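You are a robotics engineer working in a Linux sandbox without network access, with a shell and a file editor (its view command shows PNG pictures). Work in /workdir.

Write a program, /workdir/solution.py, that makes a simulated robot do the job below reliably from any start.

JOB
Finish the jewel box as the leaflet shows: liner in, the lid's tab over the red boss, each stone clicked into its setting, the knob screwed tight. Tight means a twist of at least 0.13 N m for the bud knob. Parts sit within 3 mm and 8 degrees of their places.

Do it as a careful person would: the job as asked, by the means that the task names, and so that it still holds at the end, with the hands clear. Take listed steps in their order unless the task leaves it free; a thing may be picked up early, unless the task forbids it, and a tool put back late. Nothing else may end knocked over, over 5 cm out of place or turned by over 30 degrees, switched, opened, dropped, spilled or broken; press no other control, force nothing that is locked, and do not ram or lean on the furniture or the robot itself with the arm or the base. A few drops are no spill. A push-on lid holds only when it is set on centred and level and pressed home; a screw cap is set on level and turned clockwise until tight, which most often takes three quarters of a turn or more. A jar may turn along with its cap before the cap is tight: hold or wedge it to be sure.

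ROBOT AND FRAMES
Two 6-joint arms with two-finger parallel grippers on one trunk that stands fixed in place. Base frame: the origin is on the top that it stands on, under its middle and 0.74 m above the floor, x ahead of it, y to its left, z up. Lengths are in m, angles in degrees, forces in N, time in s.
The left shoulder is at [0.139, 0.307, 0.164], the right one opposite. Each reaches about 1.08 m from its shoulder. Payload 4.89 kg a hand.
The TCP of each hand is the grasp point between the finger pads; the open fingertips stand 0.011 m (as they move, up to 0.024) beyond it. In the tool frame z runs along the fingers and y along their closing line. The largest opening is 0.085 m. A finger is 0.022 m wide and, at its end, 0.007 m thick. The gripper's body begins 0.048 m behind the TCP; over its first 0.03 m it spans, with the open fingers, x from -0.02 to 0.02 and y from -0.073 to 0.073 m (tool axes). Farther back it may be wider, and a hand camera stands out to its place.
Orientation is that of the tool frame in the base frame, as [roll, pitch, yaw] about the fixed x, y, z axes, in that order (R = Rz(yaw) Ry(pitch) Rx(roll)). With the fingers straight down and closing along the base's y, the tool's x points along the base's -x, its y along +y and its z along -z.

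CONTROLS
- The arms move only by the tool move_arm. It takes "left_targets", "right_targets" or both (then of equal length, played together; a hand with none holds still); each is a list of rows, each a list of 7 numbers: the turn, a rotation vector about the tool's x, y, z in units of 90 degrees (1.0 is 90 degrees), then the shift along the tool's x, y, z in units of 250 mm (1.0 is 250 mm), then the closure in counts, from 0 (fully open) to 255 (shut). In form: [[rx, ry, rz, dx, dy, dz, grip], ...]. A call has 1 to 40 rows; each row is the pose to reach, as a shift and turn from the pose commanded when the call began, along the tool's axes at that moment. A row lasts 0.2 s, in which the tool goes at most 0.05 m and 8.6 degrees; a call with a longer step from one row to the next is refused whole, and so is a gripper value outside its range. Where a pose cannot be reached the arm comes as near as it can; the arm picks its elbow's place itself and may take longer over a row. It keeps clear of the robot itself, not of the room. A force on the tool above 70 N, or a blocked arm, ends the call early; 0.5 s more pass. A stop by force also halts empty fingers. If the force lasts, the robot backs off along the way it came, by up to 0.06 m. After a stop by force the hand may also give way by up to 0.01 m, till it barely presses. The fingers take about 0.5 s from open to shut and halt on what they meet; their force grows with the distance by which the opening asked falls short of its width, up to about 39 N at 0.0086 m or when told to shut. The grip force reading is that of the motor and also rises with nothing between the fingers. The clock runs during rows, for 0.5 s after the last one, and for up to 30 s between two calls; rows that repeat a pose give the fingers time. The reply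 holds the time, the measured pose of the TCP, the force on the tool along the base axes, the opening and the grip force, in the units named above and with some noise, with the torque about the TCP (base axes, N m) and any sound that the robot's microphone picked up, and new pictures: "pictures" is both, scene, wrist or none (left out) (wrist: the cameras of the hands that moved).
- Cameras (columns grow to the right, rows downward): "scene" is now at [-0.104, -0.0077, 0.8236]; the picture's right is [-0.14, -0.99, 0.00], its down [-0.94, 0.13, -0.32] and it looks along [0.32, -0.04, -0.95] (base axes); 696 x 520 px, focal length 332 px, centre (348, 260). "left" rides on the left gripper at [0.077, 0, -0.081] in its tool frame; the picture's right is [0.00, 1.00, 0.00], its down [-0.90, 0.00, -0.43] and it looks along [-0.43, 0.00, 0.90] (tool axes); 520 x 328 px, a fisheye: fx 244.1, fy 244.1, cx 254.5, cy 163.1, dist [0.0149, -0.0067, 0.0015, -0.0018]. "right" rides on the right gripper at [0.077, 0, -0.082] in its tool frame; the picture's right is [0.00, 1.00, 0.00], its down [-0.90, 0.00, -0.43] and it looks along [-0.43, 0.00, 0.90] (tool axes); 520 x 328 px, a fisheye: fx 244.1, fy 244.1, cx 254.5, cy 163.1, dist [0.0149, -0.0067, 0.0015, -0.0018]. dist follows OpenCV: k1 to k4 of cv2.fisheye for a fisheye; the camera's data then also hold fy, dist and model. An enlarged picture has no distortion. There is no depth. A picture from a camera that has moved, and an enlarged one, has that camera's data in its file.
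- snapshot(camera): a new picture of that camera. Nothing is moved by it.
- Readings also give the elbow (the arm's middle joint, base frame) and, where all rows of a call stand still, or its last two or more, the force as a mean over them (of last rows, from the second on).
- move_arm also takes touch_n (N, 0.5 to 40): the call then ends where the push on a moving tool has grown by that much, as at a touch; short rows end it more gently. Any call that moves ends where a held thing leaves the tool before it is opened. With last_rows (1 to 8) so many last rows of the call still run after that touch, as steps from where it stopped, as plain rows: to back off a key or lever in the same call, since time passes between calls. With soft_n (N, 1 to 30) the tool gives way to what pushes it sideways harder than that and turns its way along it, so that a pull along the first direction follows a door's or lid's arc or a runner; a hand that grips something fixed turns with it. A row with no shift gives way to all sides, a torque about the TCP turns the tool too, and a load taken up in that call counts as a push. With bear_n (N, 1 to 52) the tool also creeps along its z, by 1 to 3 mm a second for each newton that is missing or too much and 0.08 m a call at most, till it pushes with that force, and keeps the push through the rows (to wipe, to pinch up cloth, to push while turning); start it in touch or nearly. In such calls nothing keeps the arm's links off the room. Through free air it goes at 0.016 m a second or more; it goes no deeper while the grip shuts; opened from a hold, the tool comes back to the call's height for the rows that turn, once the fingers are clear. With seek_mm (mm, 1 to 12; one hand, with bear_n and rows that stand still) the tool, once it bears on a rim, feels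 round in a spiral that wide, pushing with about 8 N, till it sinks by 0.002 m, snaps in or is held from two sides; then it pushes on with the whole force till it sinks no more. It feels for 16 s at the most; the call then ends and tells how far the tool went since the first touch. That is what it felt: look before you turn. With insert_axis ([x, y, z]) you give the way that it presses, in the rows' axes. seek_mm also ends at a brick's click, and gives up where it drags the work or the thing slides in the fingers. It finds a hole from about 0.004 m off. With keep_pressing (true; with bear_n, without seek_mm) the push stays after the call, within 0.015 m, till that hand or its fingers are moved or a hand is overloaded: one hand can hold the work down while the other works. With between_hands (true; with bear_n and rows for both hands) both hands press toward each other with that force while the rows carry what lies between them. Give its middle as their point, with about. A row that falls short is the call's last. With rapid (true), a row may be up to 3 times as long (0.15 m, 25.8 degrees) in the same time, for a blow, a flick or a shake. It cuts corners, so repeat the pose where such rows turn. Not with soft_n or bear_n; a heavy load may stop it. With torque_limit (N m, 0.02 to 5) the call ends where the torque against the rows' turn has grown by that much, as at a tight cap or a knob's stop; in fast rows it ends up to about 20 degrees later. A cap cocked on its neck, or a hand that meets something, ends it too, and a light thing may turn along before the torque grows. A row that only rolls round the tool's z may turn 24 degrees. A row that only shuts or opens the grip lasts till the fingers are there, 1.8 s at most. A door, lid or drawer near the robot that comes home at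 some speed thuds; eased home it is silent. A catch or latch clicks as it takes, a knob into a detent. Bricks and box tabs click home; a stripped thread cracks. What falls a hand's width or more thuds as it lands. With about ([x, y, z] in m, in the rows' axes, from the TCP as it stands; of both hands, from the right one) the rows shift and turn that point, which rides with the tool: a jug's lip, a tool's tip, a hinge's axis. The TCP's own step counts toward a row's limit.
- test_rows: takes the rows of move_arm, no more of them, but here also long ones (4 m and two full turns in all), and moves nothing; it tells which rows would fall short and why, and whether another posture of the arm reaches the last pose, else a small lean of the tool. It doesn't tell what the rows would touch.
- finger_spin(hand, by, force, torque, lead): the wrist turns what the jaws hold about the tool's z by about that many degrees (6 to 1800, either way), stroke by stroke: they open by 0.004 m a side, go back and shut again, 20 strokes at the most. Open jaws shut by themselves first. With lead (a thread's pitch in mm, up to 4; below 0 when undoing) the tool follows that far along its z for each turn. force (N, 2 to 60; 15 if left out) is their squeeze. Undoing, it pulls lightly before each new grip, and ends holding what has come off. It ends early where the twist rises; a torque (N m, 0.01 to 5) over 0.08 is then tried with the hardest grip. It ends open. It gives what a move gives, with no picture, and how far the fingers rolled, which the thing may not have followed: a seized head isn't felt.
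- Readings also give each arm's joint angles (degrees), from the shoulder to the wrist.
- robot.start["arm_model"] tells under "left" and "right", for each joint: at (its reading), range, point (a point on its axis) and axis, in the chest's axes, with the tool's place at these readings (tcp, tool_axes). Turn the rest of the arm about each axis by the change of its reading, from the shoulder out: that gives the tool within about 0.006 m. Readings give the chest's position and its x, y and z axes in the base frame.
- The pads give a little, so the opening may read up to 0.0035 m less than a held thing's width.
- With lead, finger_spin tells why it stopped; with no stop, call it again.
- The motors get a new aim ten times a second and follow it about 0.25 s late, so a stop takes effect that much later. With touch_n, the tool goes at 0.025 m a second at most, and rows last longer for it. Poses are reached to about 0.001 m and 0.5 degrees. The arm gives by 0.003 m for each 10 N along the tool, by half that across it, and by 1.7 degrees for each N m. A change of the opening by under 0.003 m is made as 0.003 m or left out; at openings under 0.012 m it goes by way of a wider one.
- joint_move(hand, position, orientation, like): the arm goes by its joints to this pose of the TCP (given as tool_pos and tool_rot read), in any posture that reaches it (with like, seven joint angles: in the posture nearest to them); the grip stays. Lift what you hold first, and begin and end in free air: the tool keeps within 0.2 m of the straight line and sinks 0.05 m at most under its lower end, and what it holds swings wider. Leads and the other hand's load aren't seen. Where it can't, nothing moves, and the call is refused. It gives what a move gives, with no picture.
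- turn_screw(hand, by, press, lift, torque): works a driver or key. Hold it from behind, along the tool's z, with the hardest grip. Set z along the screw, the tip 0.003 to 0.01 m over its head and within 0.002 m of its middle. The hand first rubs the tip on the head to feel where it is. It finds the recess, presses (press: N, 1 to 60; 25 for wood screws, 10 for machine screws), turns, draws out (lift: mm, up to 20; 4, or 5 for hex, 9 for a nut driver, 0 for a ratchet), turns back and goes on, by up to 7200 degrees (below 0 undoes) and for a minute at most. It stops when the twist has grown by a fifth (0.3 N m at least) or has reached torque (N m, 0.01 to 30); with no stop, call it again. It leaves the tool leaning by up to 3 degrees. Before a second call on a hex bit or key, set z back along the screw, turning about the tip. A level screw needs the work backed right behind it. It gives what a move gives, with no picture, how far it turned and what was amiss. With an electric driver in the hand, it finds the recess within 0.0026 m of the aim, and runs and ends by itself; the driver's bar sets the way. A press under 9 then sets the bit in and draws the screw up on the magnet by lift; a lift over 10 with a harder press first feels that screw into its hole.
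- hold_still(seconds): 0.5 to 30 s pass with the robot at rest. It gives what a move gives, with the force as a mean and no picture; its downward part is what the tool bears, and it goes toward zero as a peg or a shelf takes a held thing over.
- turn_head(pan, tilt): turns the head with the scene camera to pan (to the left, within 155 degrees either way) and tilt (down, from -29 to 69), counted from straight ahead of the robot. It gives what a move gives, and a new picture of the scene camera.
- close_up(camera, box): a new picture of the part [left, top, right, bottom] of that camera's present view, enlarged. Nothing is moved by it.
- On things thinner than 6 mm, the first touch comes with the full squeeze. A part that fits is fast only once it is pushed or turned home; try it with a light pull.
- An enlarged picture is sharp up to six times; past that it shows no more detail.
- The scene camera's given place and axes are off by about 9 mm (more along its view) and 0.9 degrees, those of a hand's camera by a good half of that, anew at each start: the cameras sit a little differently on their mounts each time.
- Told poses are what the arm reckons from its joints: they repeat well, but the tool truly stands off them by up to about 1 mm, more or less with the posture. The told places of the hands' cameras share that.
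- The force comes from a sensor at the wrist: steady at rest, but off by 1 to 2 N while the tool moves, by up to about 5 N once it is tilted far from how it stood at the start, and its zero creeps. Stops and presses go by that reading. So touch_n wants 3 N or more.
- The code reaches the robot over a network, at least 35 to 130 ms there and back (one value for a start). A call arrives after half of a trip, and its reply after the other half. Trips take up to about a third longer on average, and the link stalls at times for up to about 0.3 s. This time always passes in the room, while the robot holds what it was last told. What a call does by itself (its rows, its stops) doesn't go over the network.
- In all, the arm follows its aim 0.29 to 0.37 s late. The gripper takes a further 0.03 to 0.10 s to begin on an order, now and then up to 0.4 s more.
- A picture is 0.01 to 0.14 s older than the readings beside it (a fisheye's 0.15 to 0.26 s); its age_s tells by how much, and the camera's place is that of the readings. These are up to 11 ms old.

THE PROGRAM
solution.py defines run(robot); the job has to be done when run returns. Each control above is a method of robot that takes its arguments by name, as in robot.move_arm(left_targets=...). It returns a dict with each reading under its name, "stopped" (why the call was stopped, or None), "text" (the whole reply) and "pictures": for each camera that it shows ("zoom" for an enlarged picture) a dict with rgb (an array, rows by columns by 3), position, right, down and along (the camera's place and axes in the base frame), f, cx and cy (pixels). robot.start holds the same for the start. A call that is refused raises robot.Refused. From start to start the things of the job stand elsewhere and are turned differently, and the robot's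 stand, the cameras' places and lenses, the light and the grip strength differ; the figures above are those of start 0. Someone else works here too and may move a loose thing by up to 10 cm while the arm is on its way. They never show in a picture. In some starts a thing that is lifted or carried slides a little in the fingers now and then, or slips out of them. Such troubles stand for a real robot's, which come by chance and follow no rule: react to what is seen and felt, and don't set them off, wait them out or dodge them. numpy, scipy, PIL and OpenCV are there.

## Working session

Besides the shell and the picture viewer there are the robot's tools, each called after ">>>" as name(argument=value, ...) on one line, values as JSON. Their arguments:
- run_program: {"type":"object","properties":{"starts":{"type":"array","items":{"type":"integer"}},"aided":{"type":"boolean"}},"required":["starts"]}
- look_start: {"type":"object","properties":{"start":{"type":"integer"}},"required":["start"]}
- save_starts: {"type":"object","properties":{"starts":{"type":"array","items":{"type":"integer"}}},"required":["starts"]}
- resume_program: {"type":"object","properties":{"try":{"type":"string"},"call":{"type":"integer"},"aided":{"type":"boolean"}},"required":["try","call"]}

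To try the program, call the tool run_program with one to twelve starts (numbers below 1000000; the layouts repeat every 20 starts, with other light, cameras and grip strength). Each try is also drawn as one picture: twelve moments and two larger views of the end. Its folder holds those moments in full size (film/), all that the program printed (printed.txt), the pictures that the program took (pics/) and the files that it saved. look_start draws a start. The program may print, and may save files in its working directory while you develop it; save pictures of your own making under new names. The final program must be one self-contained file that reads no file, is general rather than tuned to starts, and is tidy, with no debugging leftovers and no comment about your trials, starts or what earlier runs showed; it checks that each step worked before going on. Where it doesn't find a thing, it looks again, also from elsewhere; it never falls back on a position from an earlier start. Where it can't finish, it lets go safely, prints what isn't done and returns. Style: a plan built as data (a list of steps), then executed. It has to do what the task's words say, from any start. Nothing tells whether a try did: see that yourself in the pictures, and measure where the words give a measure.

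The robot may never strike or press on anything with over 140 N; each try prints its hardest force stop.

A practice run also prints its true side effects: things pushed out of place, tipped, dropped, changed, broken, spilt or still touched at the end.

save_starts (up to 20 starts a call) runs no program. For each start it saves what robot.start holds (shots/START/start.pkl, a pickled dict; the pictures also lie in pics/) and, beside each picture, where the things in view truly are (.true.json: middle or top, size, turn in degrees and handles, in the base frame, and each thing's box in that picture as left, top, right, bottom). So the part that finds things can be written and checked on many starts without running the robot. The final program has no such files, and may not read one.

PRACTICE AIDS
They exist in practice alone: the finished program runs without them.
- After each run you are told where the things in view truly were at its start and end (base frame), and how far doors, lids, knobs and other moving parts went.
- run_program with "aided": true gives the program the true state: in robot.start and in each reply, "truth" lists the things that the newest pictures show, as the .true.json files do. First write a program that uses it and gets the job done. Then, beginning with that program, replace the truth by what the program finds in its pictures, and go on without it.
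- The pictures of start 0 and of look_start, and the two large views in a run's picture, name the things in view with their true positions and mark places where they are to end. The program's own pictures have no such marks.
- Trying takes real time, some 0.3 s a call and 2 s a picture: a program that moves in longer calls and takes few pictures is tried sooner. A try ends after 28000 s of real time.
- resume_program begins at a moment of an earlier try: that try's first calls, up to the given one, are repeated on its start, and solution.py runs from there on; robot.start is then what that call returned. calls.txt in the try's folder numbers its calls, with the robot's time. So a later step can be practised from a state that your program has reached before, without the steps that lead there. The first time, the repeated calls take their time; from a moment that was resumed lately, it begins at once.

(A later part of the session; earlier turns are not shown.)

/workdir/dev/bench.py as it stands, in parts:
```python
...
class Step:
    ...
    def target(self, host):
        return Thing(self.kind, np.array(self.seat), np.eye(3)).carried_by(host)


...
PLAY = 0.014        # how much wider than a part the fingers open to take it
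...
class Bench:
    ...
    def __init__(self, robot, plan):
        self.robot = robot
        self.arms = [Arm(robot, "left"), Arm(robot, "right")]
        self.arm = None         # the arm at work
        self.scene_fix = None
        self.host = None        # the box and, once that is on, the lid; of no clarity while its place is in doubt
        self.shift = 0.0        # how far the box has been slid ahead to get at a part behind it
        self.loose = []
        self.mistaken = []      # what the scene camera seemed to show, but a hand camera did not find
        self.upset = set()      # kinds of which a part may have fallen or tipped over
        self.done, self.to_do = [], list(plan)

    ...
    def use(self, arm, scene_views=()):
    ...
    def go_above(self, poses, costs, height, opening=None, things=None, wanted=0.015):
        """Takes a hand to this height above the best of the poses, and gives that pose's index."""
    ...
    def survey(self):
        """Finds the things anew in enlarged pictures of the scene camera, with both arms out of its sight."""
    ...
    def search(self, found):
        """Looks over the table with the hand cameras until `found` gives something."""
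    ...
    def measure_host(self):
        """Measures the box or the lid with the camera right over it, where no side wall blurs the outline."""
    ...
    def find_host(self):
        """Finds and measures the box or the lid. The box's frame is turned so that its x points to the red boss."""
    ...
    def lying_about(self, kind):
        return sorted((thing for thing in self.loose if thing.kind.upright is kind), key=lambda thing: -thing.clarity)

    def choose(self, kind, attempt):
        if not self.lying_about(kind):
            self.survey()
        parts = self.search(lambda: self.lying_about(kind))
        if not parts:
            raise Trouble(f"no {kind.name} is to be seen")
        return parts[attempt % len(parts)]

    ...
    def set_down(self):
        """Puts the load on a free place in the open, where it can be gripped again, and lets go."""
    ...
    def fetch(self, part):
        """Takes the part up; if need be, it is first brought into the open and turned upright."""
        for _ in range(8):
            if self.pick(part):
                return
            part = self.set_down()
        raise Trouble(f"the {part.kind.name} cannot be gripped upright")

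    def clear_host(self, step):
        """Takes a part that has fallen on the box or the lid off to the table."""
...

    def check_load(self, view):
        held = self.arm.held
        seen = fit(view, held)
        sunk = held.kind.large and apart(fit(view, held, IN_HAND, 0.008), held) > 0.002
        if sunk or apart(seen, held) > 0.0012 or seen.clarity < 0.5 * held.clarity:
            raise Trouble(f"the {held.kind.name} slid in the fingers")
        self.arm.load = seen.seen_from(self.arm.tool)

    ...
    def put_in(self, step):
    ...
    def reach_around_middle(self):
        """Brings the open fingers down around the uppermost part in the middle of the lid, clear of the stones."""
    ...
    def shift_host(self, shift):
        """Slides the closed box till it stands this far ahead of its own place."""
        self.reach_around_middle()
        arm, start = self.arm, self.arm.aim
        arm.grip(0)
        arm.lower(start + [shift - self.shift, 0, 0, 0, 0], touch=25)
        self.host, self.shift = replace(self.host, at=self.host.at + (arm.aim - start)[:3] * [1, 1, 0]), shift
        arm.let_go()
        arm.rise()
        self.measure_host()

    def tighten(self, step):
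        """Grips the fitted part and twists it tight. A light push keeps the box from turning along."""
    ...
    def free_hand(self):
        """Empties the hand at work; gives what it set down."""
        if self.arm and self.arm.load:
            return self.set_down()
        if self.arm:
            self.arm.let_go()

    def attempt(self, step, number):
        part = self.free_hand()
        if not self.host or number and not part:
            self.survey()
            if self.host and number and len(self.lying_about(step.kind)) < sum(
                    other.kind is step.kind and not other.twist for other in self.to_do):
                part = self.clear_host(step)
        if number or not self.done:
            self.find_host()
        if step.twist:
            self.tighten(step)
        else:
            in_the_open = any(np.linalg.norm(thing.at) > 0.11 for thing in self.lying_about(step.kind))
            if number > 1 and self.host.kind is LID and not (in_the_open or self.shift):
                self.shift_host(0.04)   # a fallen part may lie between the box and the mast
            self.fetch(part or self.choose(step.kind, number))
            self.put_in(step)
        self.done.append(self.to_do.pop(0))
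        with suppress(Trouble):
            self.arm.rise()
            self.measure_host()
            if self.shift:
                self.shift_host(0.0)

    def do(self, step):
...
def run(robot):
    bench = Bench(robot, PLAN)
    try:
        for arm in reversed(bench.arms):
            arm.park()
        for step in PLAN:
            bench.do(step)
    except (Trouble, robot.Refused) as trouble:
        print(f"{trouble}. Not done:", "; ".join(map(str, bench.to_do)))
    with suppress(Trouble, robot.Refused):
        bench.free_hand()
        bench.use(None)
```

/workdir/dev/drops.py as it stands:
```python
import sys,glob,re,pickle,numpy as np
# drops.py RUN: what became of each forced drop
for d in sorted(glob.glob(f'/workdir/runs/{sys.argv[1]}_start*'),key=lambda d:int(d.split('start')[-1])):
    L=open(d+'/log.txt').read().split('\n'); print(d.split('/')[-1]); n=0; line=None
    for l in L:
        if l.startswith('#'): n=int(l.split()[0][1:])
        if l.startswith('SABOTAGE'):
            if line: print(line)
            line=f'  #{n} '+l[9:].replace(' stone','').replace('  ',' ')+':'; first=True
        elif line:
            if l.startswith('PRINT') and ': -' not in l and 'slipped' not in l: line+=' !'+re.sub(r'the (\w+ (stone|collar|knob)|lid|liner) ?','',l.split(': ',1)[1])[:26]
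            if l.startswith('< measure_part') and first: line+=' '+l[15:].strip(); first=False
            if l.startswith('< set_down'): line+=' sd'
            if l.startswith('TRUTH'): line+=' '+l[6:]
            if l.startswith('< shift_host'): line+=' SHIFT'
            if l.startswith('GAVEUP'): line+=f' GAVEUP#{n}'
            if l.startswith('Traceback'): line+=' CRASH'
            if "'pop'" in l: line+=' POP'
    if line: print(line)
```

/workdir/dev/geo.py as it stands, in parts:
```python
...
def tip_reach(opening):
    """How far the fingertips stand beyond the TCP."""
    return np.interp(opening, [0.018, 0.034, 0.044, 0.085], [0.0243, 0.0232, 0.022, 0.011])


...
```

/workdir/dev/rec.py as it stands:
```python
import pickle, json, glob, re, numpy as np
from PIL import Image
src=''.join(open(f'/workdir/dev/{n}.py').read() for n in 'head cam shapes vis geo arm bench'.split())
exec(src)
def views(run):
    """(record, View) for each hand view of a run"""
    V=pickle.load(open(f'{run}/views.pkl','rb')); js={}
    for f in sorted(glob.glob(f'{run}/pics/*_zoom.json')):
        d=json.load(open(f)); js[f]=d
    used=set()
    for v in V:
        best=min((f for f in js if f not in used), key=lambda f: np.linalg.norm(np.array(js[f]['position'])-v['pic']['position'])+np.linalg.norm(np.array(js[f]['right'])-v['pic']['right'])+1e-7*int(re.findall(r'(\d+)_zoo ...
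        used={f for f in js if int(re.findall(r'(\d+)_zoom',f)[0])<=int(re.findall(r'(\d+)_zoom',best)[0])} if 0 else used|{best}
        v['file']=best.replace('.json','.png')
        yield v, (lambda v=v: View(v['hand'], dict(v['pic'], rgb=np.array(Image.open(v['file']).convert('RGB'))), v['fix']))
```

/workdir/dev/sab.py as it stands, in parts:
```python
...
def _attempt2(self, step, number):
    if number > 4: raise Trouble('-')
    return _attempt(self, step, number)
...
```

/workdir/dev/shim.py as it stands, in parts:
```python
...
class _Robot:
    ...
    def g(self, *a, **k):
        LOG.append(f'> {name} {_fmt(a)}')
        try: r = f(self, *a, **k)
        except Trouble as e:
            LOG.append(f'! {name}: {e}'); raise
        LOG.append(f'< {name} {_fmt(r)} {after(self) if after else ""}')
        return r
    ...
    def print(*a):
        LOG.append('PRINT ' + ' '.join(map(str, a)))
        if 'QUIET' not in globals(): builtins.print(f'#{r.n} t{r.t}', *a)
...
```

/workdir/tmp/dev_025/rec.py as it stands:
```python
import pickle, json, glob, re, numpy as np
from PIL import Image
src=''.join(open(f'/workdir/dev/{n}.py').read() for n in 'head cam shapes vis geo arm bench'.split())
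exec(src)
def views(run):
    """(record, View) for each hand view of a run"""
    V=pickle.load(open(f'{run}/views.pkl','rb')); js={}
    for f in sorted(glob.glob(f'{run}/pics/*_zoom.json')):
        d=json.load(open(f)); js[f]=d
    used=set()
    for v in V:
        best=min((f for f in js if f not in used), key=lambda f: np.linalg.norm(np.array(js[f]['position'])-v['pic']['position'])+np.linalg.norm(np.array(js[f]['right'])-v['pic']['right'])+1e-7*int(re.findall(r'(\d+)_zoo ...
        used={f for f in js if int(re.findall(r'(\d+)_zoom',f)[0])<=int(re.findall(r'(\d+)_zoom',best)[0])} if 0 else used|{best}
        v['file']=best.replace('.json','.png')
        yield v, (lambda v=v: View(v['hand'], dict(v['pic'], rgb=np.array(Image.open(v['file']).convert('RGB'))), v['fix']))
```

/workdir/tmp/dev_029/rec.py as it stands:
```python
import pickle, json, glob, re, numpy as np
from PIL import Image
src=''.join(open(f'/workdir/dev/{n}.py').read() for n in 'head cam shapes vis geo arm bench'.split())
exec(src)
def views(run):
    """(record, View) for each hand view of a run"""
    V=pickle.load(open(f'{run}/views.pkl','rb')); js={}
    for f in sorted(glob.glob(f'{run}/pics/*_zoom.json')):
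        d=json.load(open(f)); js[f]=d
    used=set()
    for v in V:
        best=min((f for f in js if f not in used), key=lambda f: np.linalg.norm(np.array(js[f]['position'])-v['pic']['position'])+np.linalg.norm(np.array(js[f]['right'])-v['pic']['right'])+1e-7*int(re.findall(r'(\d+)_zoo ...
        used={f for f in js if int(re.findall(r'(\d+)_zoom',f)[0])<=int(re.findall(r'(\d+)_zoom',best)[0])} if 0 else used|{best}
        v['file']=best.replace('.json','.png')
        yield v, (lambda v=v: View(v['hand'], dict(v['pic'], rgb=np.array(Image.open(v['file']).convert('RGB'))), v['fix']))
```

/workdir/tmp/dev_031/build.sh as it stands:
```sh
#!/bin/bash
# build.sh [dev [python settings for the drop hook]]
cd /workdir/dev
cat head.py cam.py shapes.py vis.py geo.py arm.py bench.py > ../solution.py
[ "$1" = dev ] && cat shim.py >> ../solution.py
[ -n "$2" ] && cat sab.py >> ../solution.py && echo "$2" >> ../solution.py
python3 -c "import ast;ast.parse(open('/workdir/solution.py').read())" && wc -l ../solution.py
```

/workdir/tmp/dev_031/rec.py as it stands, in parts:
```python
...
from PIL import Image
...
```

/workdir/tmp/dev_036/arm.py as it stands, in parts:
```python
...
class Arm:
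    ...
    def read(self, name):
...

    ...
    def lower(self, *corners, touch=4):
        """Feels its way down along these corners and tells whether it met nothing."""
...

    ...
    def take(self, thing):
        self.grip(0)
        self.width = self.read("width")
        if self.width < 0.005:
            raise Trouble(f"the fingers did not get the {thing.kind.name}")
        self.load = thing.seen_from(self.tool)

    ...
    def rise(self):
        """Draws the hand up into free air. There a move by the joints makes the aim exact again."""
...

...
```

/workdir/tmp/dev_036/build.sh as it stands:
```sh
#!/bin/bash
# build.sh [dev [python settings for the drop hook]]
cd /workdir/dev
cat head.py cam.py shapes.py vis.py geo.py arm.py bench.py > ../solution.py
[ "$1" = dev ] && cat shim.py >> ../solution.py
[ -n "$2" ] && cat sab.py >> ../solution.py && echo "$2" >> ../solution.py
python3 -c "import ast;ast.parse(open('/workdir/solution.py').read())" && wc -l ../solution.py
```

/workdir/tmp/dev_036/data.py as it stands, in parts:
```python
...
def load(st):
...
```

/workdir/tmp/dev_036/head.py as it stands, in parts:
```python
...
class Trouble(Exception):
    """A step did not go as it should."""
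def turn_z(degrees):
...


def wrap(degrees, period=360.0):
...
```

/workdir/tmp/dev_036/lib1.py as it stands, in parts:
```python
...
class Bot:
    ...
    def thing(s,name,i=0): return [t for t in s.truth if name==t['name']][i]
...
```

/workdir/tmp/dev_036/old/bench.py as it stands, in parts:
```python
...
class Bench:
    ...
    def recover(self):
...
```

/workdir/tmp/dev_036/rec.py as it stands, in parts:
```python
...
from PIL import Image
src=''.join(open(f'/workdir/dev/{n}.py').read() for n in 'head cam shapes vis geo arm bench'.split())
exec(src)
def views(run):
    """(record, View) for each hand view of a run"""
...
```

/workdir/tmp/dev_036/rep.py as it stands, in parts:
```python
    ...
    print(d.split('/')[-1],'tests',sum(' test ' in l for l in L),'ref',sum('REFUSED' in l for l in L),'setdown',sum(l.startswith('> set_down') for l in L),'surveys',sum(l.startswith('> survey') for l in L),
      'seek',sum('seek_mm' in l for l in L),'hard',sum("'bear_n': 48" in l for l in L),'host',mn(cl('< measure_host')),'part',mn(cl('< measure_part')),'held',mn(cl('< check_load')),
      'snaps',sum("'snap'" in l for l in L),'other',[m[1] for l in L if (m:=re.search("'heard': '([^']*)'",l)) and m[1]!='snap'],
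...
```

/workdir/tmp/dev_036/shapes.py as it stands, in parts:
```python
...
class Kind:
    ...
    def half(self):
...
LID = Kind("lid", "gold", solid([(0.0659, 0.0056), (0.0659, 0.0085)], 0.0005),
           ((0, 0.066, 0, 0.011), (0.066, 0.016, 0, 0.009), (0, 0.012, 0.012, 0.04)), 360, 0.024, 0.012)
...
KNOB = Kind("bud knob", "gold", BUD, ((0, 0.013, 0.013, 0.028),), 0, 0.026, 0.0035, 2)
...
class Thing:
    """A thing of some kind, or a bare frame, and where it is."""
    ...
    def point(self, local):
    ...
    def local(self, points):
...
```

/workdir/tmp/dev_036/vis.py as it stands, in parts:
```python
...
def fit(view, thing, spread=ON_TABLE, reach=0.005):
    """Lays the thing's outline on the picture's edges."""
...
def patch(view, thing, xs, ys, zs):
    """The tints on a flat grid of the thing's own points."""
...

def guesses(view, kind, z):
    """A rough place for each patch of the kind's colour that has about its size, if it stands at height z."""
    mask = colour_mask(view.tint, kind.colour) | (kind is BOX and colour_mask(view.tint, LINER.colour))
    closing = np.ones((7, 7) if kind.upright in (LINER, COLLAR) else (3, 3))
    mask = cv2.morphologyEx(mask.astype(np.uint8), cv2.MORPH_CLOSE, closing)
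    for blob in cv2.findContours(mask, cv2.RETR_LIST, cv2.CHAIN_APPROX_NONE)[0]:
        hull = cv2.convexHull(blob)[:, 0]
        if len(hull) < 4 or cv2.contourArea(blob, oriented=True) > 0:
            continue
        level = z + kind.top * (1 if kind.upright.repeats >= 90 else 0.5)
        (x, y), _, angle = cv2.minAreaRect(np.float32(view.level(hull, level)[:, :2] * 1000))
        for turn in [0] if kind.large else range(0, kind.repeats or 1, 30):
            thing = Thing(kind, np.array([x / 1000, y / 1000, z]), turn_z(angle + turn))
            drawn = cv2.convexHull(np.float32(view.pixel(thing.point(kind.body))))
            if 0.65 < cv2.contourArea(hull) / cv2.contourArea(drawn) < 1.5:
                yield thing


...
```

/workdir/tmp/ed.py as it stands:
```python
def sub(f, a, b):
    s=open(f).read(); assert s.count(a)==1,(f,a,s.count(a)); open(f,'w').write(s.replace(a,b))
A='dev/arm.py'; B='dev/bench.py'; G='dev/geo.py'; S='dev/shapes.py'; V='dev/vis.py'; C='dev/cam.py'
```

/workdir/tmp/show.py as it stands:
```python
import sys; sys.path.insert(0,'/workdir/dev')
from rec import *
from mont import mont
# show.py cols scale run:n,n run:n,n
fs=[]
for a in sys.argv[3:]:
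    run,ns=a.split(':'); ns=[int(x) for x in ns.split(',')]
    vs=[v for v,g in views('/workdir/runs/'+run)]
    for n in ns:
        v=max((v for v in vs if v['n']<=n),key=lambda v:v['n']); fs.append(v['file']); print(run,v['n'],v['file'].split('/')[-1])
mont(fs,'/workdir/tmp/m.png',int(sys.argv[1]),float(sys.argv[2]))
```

>>> run_program(starts=[2,6,9,13,16,18], aided=true)

```text
start 2: the program ran to its end; ended at 835 s after 686 calls; force stops 0; side effects: none; picture: runs/039_start2/film.png
truly, at the start (base frame, m): velvet liner middle [0.194, -0.228, 0.013], turned 89.0 degrees; jewel box lid middle [0.0, -0.184, 0.02], turned 101.0 degrees; lotus collar middle [0.016, 0.179, 0.004], turned 93.0 degrees; square turquoise stone middle [0.235, 0.052, 0.007], turned 101.0 degrees; square turquoise stone middle [0.124, 0.14, 0.007], turned 132.0 degrees; square turquoise stone middle [0.15, 0.205, 0.007], turned 106.0 degrees; square turquoise stone middle [0.097, 0.223, 0.007], turned 156.0 degrees; round coral stone middle [0.2, 0.239, 0.008], turned 41.0 degrees; round lapis stone middle [0.226, 0.168, 0.008], turned 81.0 degrees; round lapis stone middle [0.258, 0.261, 0.008], turned 70.0 degrees; bud knob middle [0.008, 0.257, 0.014], turned 53.0 degrees
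truly, at the end (base frame, m): velvet liner middle [0.131, 0.001, 0.017], turned 90.0 degrees; jewel box lid middle [0.139, 0.002, 0.054], turned 90.0 degrees; lotus collar middle [0.132, 0.002, 0.061], turned 118.0 degrees; square turquoise stone middle [0.086, 0.047, 0.052], turned 89.0 degrees; square turquoise stone middle [0.086, -0.043, 0.052], turned 90.0 degrees; square turquoise stone middle [0.176, -0.043, 0.052], turned 90.0 degrees; square turquoise stone middle [0.176, 0.047, 0.052], turned -180.0 degrees; round coral stone middle [0.176, 0.002, 0.052], turned 42.0 degrees; round coral stone middle [0.086, 0.002, 0.052], turned -161.0 degrees; round lapis stone middle [0.131, 0.047, 0.052], turned 79.0 degrees; round lapis stone middle [0.131, -0.043, 0.052], turned 70.0 degrees; bud knob middle [0.111, 0.034, 0.054], turned 179.0 degrees
calls 686 time 835.1 cpu 21

start 6: the program ran to its end; ended at 1031 s after 828 calls; force stops 0; side effects: none; picture: runs/039_start6/film.png
truly, at the start (base frame, m): velvet liner middle [0.198, -0.247, 0.013], turned 99.0 degrees; jewel box lid middle [0.032, -0.268, 0.02], turned 88.0 degrees; lotus collar middle [0.078, 0.083, 0.004], turned 115.0 degrees; square turquoise stone middle [0.285, 0.06, 0.007], turned 65.0 degrees; square turquoise stone middle [0.24, 0.054, 0.007], turned 97.0 degrees; square turquoise stone middle [0.014, 0.147, 0.007], turned 136.0 degrees; square turquoise stone middle [0.257, 0.188, 0.007], turned 121.0 degrees; round coral stone middle [0.085, 0.177, 0.008], turned 70.0 degrees; round coral stone middle [0.152, 0.201, 0.008], turned 111.0 degrees; round lapis stone middle [0.105, 0.282, 0.008], turned 116.0 degrees; round lapis stone middle [0.248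, 0.28, 0.008], turned 128.0 degrees; bud knob middle [0.09, 0.223, 0.014], turned 74.0 degrees
truly, at the end (base frame, m): velvet liner middle [0.168, -0.05, 0.017], turned 91.0 degrees; jewel box lid middle [0.177, -0.049, 0.054], turned 91.0 degrees; lotus collar middle [0.17, -0.049, 0.061], turned 8.0 degrees; square turquoise stone middle [0.214, -0.094, 0.052], turned 91.0 degrees; square turquoise stone middle [0.124, -0.095, 0.052], turned 91.0 degrees; square turquoise stone middle [0.123, -0.005, 0.052], turned 91.0 degrees; square turquoise stone middle [0.213, -0.004, 0.052], turned -89.0 degrees; round coral stone middle [0.214, -0.049, 0.052], turned 13.0 degrees; round coral stone middle [0.124, -0.05, 0.052], turned 111.0 degrees; round lapis stone middle [0.168, -0.005, 0.052], turned 177.0 degrees; round lapis stone middle [0.169, -0.094, 0.052], turned 131.0 degrees; bud knob middle [0.206, -0.027, 0.059], turned 172.0 degrees
calls 828 time 1031.3 cpu 23

start 9: the program ran to its end; ended at 718 s after 590 calls; force stops 0; side effects: none; picture: runs/039_start9/film.png
truly, at the start (base frame, m): velvet liner middle [0.224, -0.16, 0.013], turned 109.0 degrees; jewel box lid middle [0.032, -0.142, 0.02], turned 106.0 degrees; lotus collar middle [0.09, 0.179, 0.004], turned 77.0 degrees; square turquoise stone middle [0.227, 0.169, 0.007], turned 78.0 degrees; square turquoise stone middle [0.161, 0.219, 0.007], turned 79.0 degrees; square turquoise stone middle [0.077, 0.247, 0.007], turned 131.0 degrees; square turquoise stone middle [0.055, 0.29, 0.007], turned 147.0 degrees; round coral stone middle [0.275, 0.153, 0.008], turned 67.0 degrees; round coral stone middle [0.166, 0.282, 0.008], turned 90.0 degrees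; round lapis stone middle [0.294, 0.215, 0.008], turned 108.0 degrees; round lapis stone middle [0.271, 0.33, 0.008], turned 101.0 degrees; bud knob middle [-0.045, 0.318, 0.014], turned 103.0 degrees; jewel box middle [0.131, 0.05, 0.02], turned 90.0 degrees
truly, at the end (base frame, m): jewel box lid middle [0.138, 0.051, 0.054], turned 90.0 degrees; lotus collar middle [0.131, 0.05, 0.061], turned 151.0 degrees; square turquoise stone middle [0.175, 0.006, 0.052], turned 90.0 degrees; square turquoise stone middle [0.175, 0.096, 0.052], turned -180.0 degrees; square turquoise stone middle [0.085, 0.096, 0.052], turned -180.0 degrees; square turquoise stone middle [0.085, 0.006, 0.052], turned -90.0 degrees; round coral stone middle [0.085, 0.051, 0.052], turned 67.0 degrees; round coral stone middle [0.175, 0.051, 0.052], turned 90.0 degrees; round lapis stone middle [0.13, 0.006, 0.052], turned 108.0 degrees; round lapis stone middle [0.13, 0.096, 0.052], turned 102.0 degrees; bud knob middle [0.113, 0.075, 0.055], turned 91.0 degrees
calls 590 time 718.1 cpu 16

start 13: the program ran to its end; ended at 916 s after 693 calls; force stops 0; side effects: none; picture: runs/039_start13/film.png
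truly, at the start (base frame, m): velvet liner middle [0.233, -0.257, 0.013], turned 100.0 degrees; jewel box lid middle [0.043, -0.245, 0.02], turned 75.0 degrees; lotus collar middle [0.002, 0.161, 0.004], turned 125.0 degrees; square turquoise stone middle [0.089, 0.159, 0.007], turned 87.0 degrees; square turquoise stone middle [0.197, 0.105, 0.007], turned 129.0 degrees; square turquoise stone middle [0.094, 0.089, 0.007], turned 127.0 degrees; square turquoise stone middle [0.145, 0.184, 0.007], turned 164.0 degrees; round coral stone middle [0.14, 0.108, 0.008], turned 69.0 degrees; round coral stone middle [0.028, 0.245, 0.008], turned 121.0 degrees; round lapis stone middle [0.221, 0.147, 0.008], turned 67.0 degrees; round lapis stone middle [0.2, 0.339, 0.008], turned 67.0 degrees; bud knob middle [-0.012, 0.096, 0.014], turned 94.0 degrees
truly, at the end (base frame, m): jewel box lid middle [0.176, -0.047, 0.054], turned 92.0 degrees; lotus collar middle [0.169, -0.047, 0.061], turned 177.0 degrees; square turquoise stone middle [0.124, -0.094, 0.052], turned 90.0 degrees; square turquoise stone middle [0.212, -0.001, 0.052], turned 91.0 degrees; square turquoise stone middle [0.122, -0.004, 0.052], turned 91.0 degrees; square turquoise stone middle [0.214, -0.091, 0.052], turned -89.0 degrees; round coral stone middle [0.123, -0.049, 0.052], turned 72.0 degrees; round coral stone middle [0.213, -0.046, 0.052], turned 92.0 degrees; round lapis stone middle [0.169, -0.092, 0.052], turned 70.0 degrees; bud knob middle [0.148, -0.002, 0.057], turned 54.0 degrees
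calls 693 time 916.2 cpu 22

start 16: the program ran to its end; ended at 742 s after 595 calls; force stops 0; side effects: none; picture: runs/039_start16/film.png
truly, at the start (base frame, m): velvet liner middle [0.218, -0.197, 0.013], turned 91.0 degrees; jewel box lid middle [0.039, -0.221, 0.02], turned 107.0 degrees; lotus collar middle [0.014, 0.12, 0.004], turned 83.0 degrees; square turquoise stone middle [0.075, 0.106, 0.007], turned 46.0 degrees; square turquoise stone middle [0.096, 0.06, 0.007], turned 88.0 degrees; square turquoise stone middle [0.134, 0.081, 0.007], turned 91.0 degrees; square turquoise stone middle [0.091, 0.201, 0.007], turned 147.0 degrees; round coral stone middle [0.169, 0.148, 0.008], turned 91.0 degrees; round coral stone middle [0.13, 0.133, 0.008], turned 97.0 degrees; round lapis stone middle [0.237, 0.188, 0.008], turned 123.0 degrees; round lapis stone middle [0.153, 0.329, 0.008], turned 100.0 degrees; bud knob middle [-0.007, 0.258, 0.014], turned 89.0 degrees; jewel box middle [0.131, -0.05, 0.02], turned 90.0 degrees
truly, at the end (base frame, m): jewel box lid middle [0.139, -0.049, 0.054], turned 90.0 degrees; lotus collar middle [0.132, -0.049, 0.061], turned -123.0 degrees; square turquoise stone middle [0.086, -0.094, 0.052], turned 90.0 degrees; square turquoise stone middle [0.176, -0.094, 0.052], turned -180.0 degrees; square turquoise stone middle [0.086, -0.004, 0.052], turned -180.0 degrees; square turquoise stone middle [0.176, -0.004, 0.052], turned -90.0 degrees; round coral stone middle [0.086, -0.049, 0.052], turned 91.0 degrees; round coral stone middle [0.176, -0.049, 0.052], turned 98.0 degrees; round lapis stone middle [0.131, -0.094, 0.052], turned 134.0 degrees; round lapis stone middle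 [0.131, -0.004, 0.052], turned 141.0 degrees; bud knob middle [0.098, -0.026, 0.055], turned 64.0 degrees
calls 595 time 741.5 cpu 18

start 18: the program ran to its end; ended at 1005 s after 828 calls; force stops 0; side effects: none; picture: runs/039_start18/film.png
truly, at the start (base frame, m): velvet liner middle [0.217, -0.182, 0.013], turned 88.0 degrees; jewel box lid middle [0.005, -0.187, 0.02], turned 128.0 degrees; lotus collar middle [0.086, 0.299, 0.004], turned 83.0 degrees; square turquoise stone middle [0.077, 0.165, 0.007], turned 102.0 degrees; square turquoise stone middle [0.25, 0.18, 0.007], turned 124.0 degrees; square turquoise stone middle [0.168, 0.193, 0.007], turned 88.0 degrees; square turquoise stone middle [0.272, 0.281, 0.007], turned 108.0 degrees; round coral stone middle [0.244, 0.237, 0.008], turned 56.0 degrees; round coral stone middle [0.01, 0.202, 0.008], turned 85.0 degrees; round lapis stone middle [0.294, 0.327, 0.008], turned 61.0 degrees; round lapis stone middle [0.197, 0.363, 0.008], turned 93.0 degrees; bud knob middle [-0.066, 0.232, 0.014], turned 111.0 degrees
truly, at the end (base frame, m): jewel box lid middle [0.176, 0.053, 0.054], turned 90.0 degrees; lotus collar middle [0.169, 0.053, 0.061], turned -180.0 degrees; square turquoise stone middle [0.123, 0.098, 0.052], turned 179.0 degrees; square turquoise stone middle [0.213, 0.098, 0.052], turned -90.0 degrees; square turquoise stone middle [0.122, 0.008, 0.052], turned 89.0 degrees; square turquoise stone middle [0.212, 0.008, 0.052], turned 89.0 degrees; round coral stone middle [0.123, 0.053, 0.052], turned 56.0 degrees; round coral stone middle [0.213, 0.053, 0.052], turned 84.0 degrees; round lapis stone middle [0.167, 0.008, 0.052], turned 60.0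 degrees; round lapis stone middle [0.168, 0.098, 0.052], turned 98.0 degrees; bud knob middle [0.149, 0.014, 0.055], turned -66.0 degrees
calls 828 time 1004.8 cpu 23
```

```bash
cd /workdir; python3 dev/drops.py 039
```

```text
039_start2
  #452 lotus collar [0.017 0.179 0.095]: <lotus [16.4, 179.2, 0.0] y41.2 c0.88> 0/0
  #527 bud knob [0.131 0.002 0.125]: !no bud knob is to be seen. !the fingers met something  !the fingers met something  !the fingers met something  GAVEUP#682 !fit ; tighten 
039_start6
  #367 lotus collar [0.078 0.082 0.095]: <lotus [78.3, 83.6, 0.0] y9.4 c0.97> 0/0
  #438 bud knob [ 0.097 -0.001 0.115]: !no bud knob is to be seen. SHIFT !no bud knob is to be seen. !no bud knob is to be seen. !no bud knob is to be seen. GAVEUP#825 !fit ; tighten 
039_start9
  #360 lotus collar [0.092 0.128 0.107]: <lotus [91.6, 153.1, 0.0] y15.6 c0.70> 0/0
  #431 bud knob [0.097 0.051 0.125]: !no bud knob is to be seen. !the fingers met something  !the fingers met something  !the fingers met something  GAVEUP#586 !fit ; tighten 
039_start13
  #370 lotus collar [0.1  0.091 0.105]: <lotus [100.7, 131.3, -0.0] y83.9 c0.90> 0/0
  #453 bud knob [ 0.131 -0.048 0.124]: !is not where it was. !is not where it was. SHIFT !no bud knob is to be seen. !no bud knob is to be seen. GAVEUP#690 !fit ; tighten 
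039_start16
  #360 lotus collar [0.101 0.087 0.101]: <lotus [102.1, 122.1, 0.0] y24.5 c0.94> 0/0
  #436 bud knob [ 0.132 -0.049 0.125]: !no bud knob is to be seen. !the fingers met something  !the fingers met something  !the fingers met something  GAVEUP#591 !fit ; tighten 
039_start18
  #346 lotus collar [0.101 0.202 0.101]: !is not where it was. <lotus [101.0, 237.3, 0.0] y54.9 c0.68> 0/0
  #438 bud knob [0.131 0.052 0.125]: !no bud knob is to be seen. SHIFT !no bud knob is to be seen. !no bud knob is to be seen. !no bud knob is to be seen. GAVEUP#825 !fit ; tighten 
```

```bash
cd /workdir; for s in 2 6 9 13 16 18; do awk '/SABOTAGE bud/{p=1} p&&/> clear_host/{q=1} q&&/picture/{print substr($1,2); exit}' runs/039_start$s/log.txt | sed "s/^/039_start$s:/"; done > tmp/l.txt; python3 tmp/show.py 3 0.75 $(cat tmp/l.txt) >/dev/null; python3 - <<'E'
import pickle
for a in open('/workdir/tmp/l.txt').read().split():
    r,n=a.split(':'); V=pickle.load(open(f'/workdir/runs/{r}/views.pkl','rb'))
    v=[v for v in V if v['n']==int(n)][0]
    print(a,[{k:t[k] for k in t if k in('centre','yaw','tilt','foot_top_z')} for t in v['truth'] if 'knob' in t['name']])
E
```

```text
039_start2:542 [{'centre': [0.11, 0.032, 0.055], 'yaw': -179.0, 'tilt': 117, 'foot_top_z': [0.033, 0.077]}]
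039_start6:453 [{'centre': [0.17, -0.027, 0.059], 'yaw': 171.0, 'tilt': 8, 'foot_top_z': [0.043, 0.075]}]
039_start9:446 [{'centre': [0.113, 0.076, 0.055], 'yaw': 95.0, 'tilt': 116, 'foot_top_z': [0.033, 0.076]}]
039_start13:504 [{'centre': [0.112, -0.004, 0.057], 'yaw': 19.0, 'tilt': 95, 'foot_top_z': [0.041, 0.072]}]
039_start16:451 [{'centre': [0.098, -0.026, 0.055], 'yaw': 64.0, 'tilt': 117, 'foot_top_z': [0.032, 0.077]}]
039_start18:453 [{'centre': [0.112, 0.01, 0.055], 'yaw': -65.0, 'tilt': 110, 'foot_top_z': [0.037, 0.074]}]
```

View /workdir/tmp/m.png

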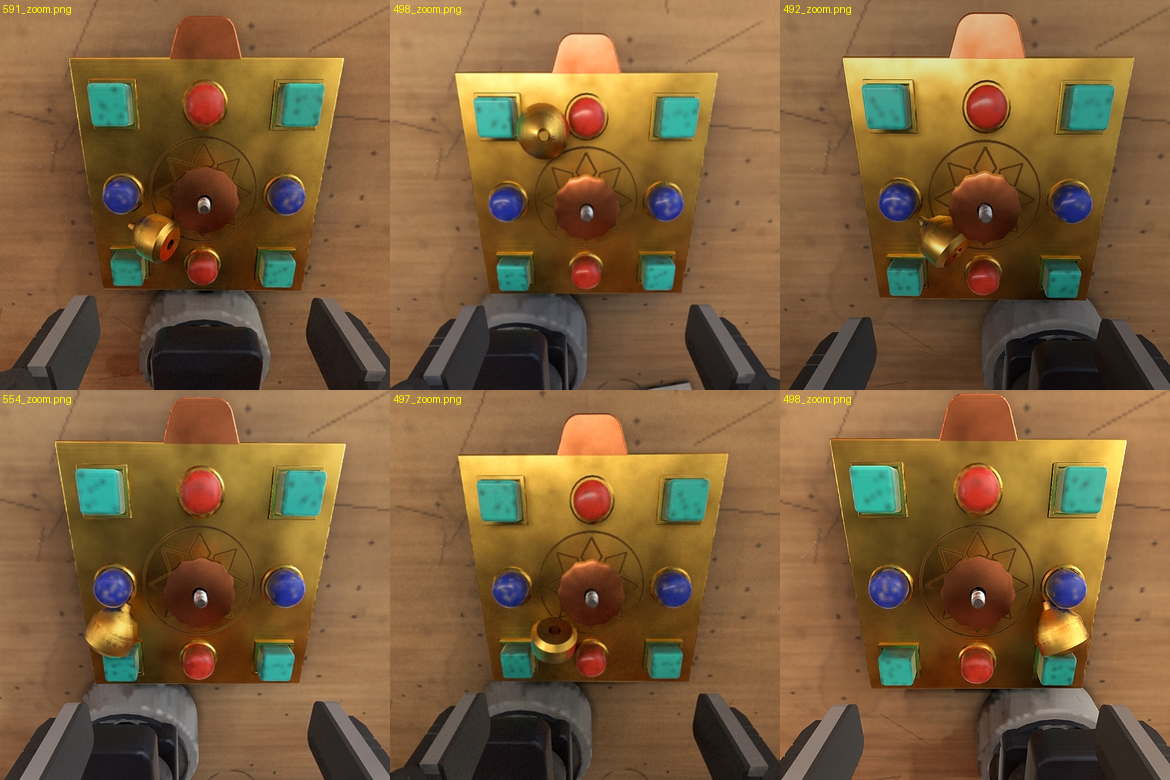

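```bash
cd /workdir; cat > dev/t_diff.py <<'E'
import sys; sys.path.insert(0,'/workdir/dev')
from rec import *
rows=[]
for a in open('/workdir/tmp/l.txt').read().split():
    r,n=a.split(':'); n=int(n); run='/workdir/runs/'+r
    L=open(run+'/log.txt').read().split('\n'); i=next(i for i,l in enumerate(L) if l.startswith('> do bud'))
    nref=int([l for l in L[:i] if 'picture' in l][-1].split()[0][1:]); m=re.search(r'\[(.*)\] y(\S+)',[l for l in L[:i] if l.startswith('< measure_host')][-1])
    lid=Thing(LID,np.array(eval(m[1]))/1e3,turn_z(float(m[2])))
    VS={v['n']:(v,g) for v,g in views(run)}
    (v0,g0),(v1,g1)=VS[nref],VS[n]; w0,w1=g0(),g1(); l0,l1=fit(w0,lid),fit(w1,lid)
    true=l1.local(np.array([t['centre'] for t in v1['truth'] if 'knob' in t['name']][0]))
    ticks=np.arange(-0.066,0.0661,0.0005)
    A,B=(patch(w,l,ticks,ticks,0.023) for w,l in((w0,l0),(w1,l1)))
    out=[]; ims=[]
    disc=cv2.getStructuringElement(cv2.MORPH_ELLIPSE,(51,51)).astype(np.float32); disc/=disc.sum()
    def tol(A,B,k=5):
        K=np.ones((k,k)); return np.maximum(np.maximum(B-cv2.dilate(A,K),cv2.erode(A,K)-B),0)
    hp=lambda X:X-cv2.GaussianBlur(X,(0,0),6)
    for name,D in dict(raw=np.linalg.norm(tol(A,B),axis=2),hp=np.linalg.norm(tol(hp(A),hp(B),3),axis=2),hue=np.linalg.norm(tol(A,B)[...,:2],axis=2)).items():
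        S=cv2.filter2D(np.minimum(D,0.15 if name=='raw' else 0.06),-1,disc,borderType=cv2.BORDER_CONSTANT); S=cv2.GaussianBlur(S,(0,0),4)
        k=np.unravel_index(S.argmax(),S.shape); p=ticks[list(k)]
        far=np.hypot(*(np.meshgrid(ticks-p[0],ticks-p[1],indexing='ij')))>0.03
        out.append(f"{name} {((p-true[:2])*1e3).round(1)} {S.max():.3f}/{S[far].max():.3f}"); ims.append(np.clip(D*800,0,255))
    print(r,v0['hand'],v1['hand'],(true*1e3).round(),*out); rows.append(np.vstack(ims[:2]))
Image.fromarray(np.uint8(np.hstack(rows))).resize((1200,400)).save('/workdir/tmp/m.png')
E
python3 dev/t_diff.py
```

```text
039_start2 right left [-22.  30.  21.] raw [ 4.1 -4.3] 0.145/0.097 hp [-3.4 -5.8] 0.058/0.037 hue [ 3.6 -4.3] 0.052/0.046
039_start6 left left [38. 21. 25.] raw [-0.8 -0.8] 0.140/0.007 hp [-0.3  0.7] 0.058/0.011 hue [-0.3 -0.3] 0.055/0.005
039_start9 right left [-17.  25.  21.] raw [-5.7 -3.8] 0.121/0.073 hp [-3.7 -2.3] 0.053/0.025 hue [-4.2 -3.3] 0.047/0.015
039_start13 right left [-19.  44.  23.] raw [-3.7  1.2] 0.144/0.091 hp [-3.7  1.7] 0.057/0.024 hue [-3.7  0.7] 0.055/0.045
039_start16 right left [-33.  23.  21.] raw [ 5.4 -2.8] 0.147/0.095 hp [ 1.9 -2.3] 0.058/0.027 hue [ 5.9 -2.3] 0.059/0.043
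039_start18 right left [-18. -42.  21.] raw [-4.4 -0.6] 0.144/0.139 hp [-4.9 -1.1] 0.058/0.037 hue [-4.9 -1.1] 0.055/0.044
```

View /workdir/tmp/m.png

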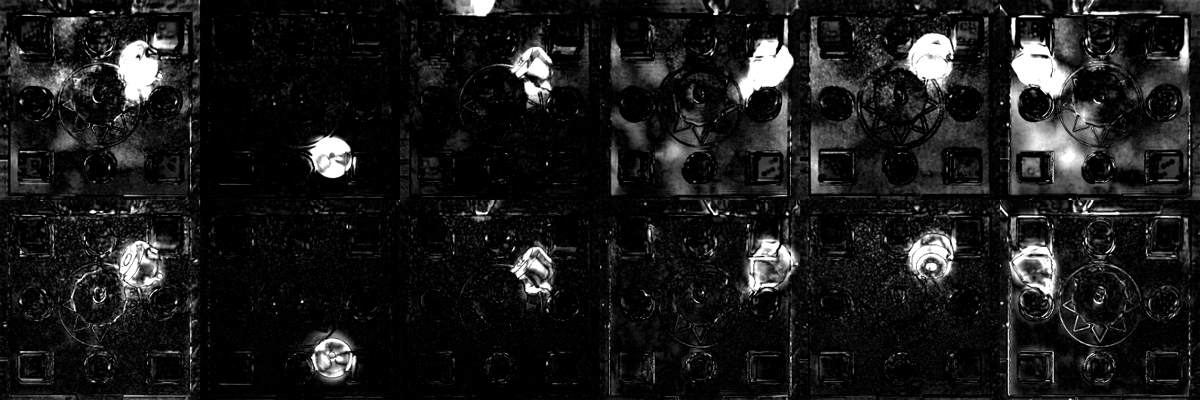

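```bash
cd /workdir; python3 - <<'E'
exec(open('tmp/ed.py').read())
sub(V,'''def guesses(view''','''def new_on_lid(before, after):
    """Where something of the knob's size has come onto the lid between two looks, each (view, lid); else None."""
    ticks = np.arange(-0.066, 0.066, 0.0005)
    old, new = (tints - cv2.GaussianBlur(tints, (0, 0), 6)
                for tints in (patch(view, lid, ticks, ticks, 0.023) for view, lid in (before, after)))
    change = np.maximum(new - cv2.dilate(old, None), cv2.erode(old, None) - new).clip(0)
    share = cv2.GaussianBlur(np.minimum(np.linalg.norm(change, axis=2) / 0.06, 1), (0, 0), 14)
    if share.max() > 0.6:
        return after[1].point([*ticks[list(np.unravel_index(share.argmax(), share.shape))], 0.011])


def guesses(view''')
sub(A,'''        if self.width < 0.005:
            raise''','''        if self.width < thing.kind.grip / 2:
            raise''')
sub(B,'''    def check_load(self''','''    def pluck_knob(self, step, attempt):
        """Takes a fallen knob off the lid by its upper half. Gold on gold, it shows only as a change."""
        arm, before = self.last_look
        self.use(arm)
        place = new_on_lid(before, (self.measure_host(), self.host))
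        if place is None:
            return None
        knob, (x, y, _) = step.target(self.host), place - self.host.at
        if np.hypot(x, y) > 0.02:   # not on the stud
            knob = Thing(KNOB.tipped, place, np.eye(3))
        height = max(knob.at[2] + KNOB.tips, self.host.at[2] + 0.0275) + tip_reach(KNOB.grip)
        poses = np.array([[*knob.at[:2], height, yaw, 0] for yaw in range(0, 360, 15)])
        costs = np.abs(wrap(poses[:, 3] - np.degrees(np.arctan2(y, x)) - 50 * (attempt - 1), 180))
        best = self.go_above(poses, costs, 0.04, KNOB.grip + PLAY, wanted=0.001)
        if not self.arm.lower(poses[best]):
            raise Trouble(f"the fingers met something beside the {KNOB.name}")
        self.arm.take(knob)
        return self.set_down()

    def check_load(self''')
sub(B,'''        self.shift = 0.0 ''','''        self.last_look = None   # the arm that saw the host after the last step, and what it saw
        self.shift = 0.0 ''')
s=open(B).read()
i=s.index("    def attempt("); j=s.index("    def do(")
s=s[:i]+'''    def recover(self, step, attempt):
        """Looks round anew after a mishap; gives the step's part if it had to be taken off the box."""
        self.survey()
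        needed = sum(other.kind is step.kind and not other.twist for other in self.to_do)
        if not self.host or len(self.lying_about(step.kind)) >= needed:
            return None
        if step.kind is KNOB:
            return self.last_look and self.pluck_knob(step, attempt)
        return self.clear_host(step)

    def attempt(self, step, number):
        part = self.free_hand()
        if number and not part:
            part = self.recover(step, number)
        elif not self.host:
            self.survey()
        if number or not self.done:
            self.find_host()
        if step.twist:
            self.tighten(step)
        else:
            in_the_open = any(np.linalg.norm(thing.at) > 0.11 for thing in self.lying_about(step.kind))
            if number > 1 and self.host.kind is LID and not (in_the_open or self.shift):
                self.shift_host(0.04)   # a fallen part may lie between the box and the mast
            self.fetch(part or self.choose(step.kind, number))
            self.put_in(step)
        self.done.append(self.to_do.pop(0))
        self.last_look = None
        with suppress(Trouble):
            self.arm.rise()
            view = self.measure_host()
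            self.last_look = self.arm, (view, self.host)
            self.shift_host(0.0)

'''+s[j:]
open(B,'w').write(s)
sub(B,'''        self.reach_around_middle()
        arm, start''','''        if shift == self.shift:
            return
        self.reach_around_middle()
        arm, start''')
sub(B,'''not (in_the_open or self.shift):''','''not in_the_open:''')
sub(B,'''    with suppress(Trouble, robot.Refused):
        bench.free_hand()
        bench.use(None)''','''    for tidy_up in (bench.free_hand, lambda: bench.shift_host(0.0), lambda: bench.use(None)):
        with suppress(Trouble, robot.Refused):
            tidy_up()''')
s=open('dev/t_diff.py').read()
s=s[:s.index("    ticks=")]+"    p=new_on_lid((w0,l0),(w1,l1)); print(r, p is not None and ((l1.local(p)-true)*1e3).round(1))\n    q=[VS[k] for k in VS if k>n and VS[k][0]['hand']==v1['hand'] and np.linalg.norm(VS[k][0]['tool'][0]-v1['tool'][0])<0.003][:1]\n    for v,g in q: w=g(); print('  same', new_on_lid((w1,l1),(w,fit(w,lid))))\n"
open('dev/t_diff2.py','w').write(s)
E
python3 dev/t_diff2.py; sed -i "s/if l.startswith('< shift_host'): line+=' SHIFT'/if l.startswith('> shift_host 0.04'): line+=' SHIFT'/" dev/drops.py; sed -i 's/if number > 4: raise/if number > 6: raise/' dev/sab.py; dev/build.sh dev "SEED=1; SHARE=(0.8,1); LEGS=[0,1]; PROB=dict(bud=1)"
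```

```text
039_start2 [ -2.4  -5.3 -10. ]
  same None
039_start6 [ -0.8  -0.3 -14. ]
  same None
039_start9 [ -5.2  -2.3 -10. ]
  same None
039_start13 [ -4.7   1.7 -12. ]
  same None
039_start16 [  2.9  -1.8 -10. ]
  same None
039_start18 [ -4.4  -1.1 -10. ]
  same None
1436 ../solution.py
```

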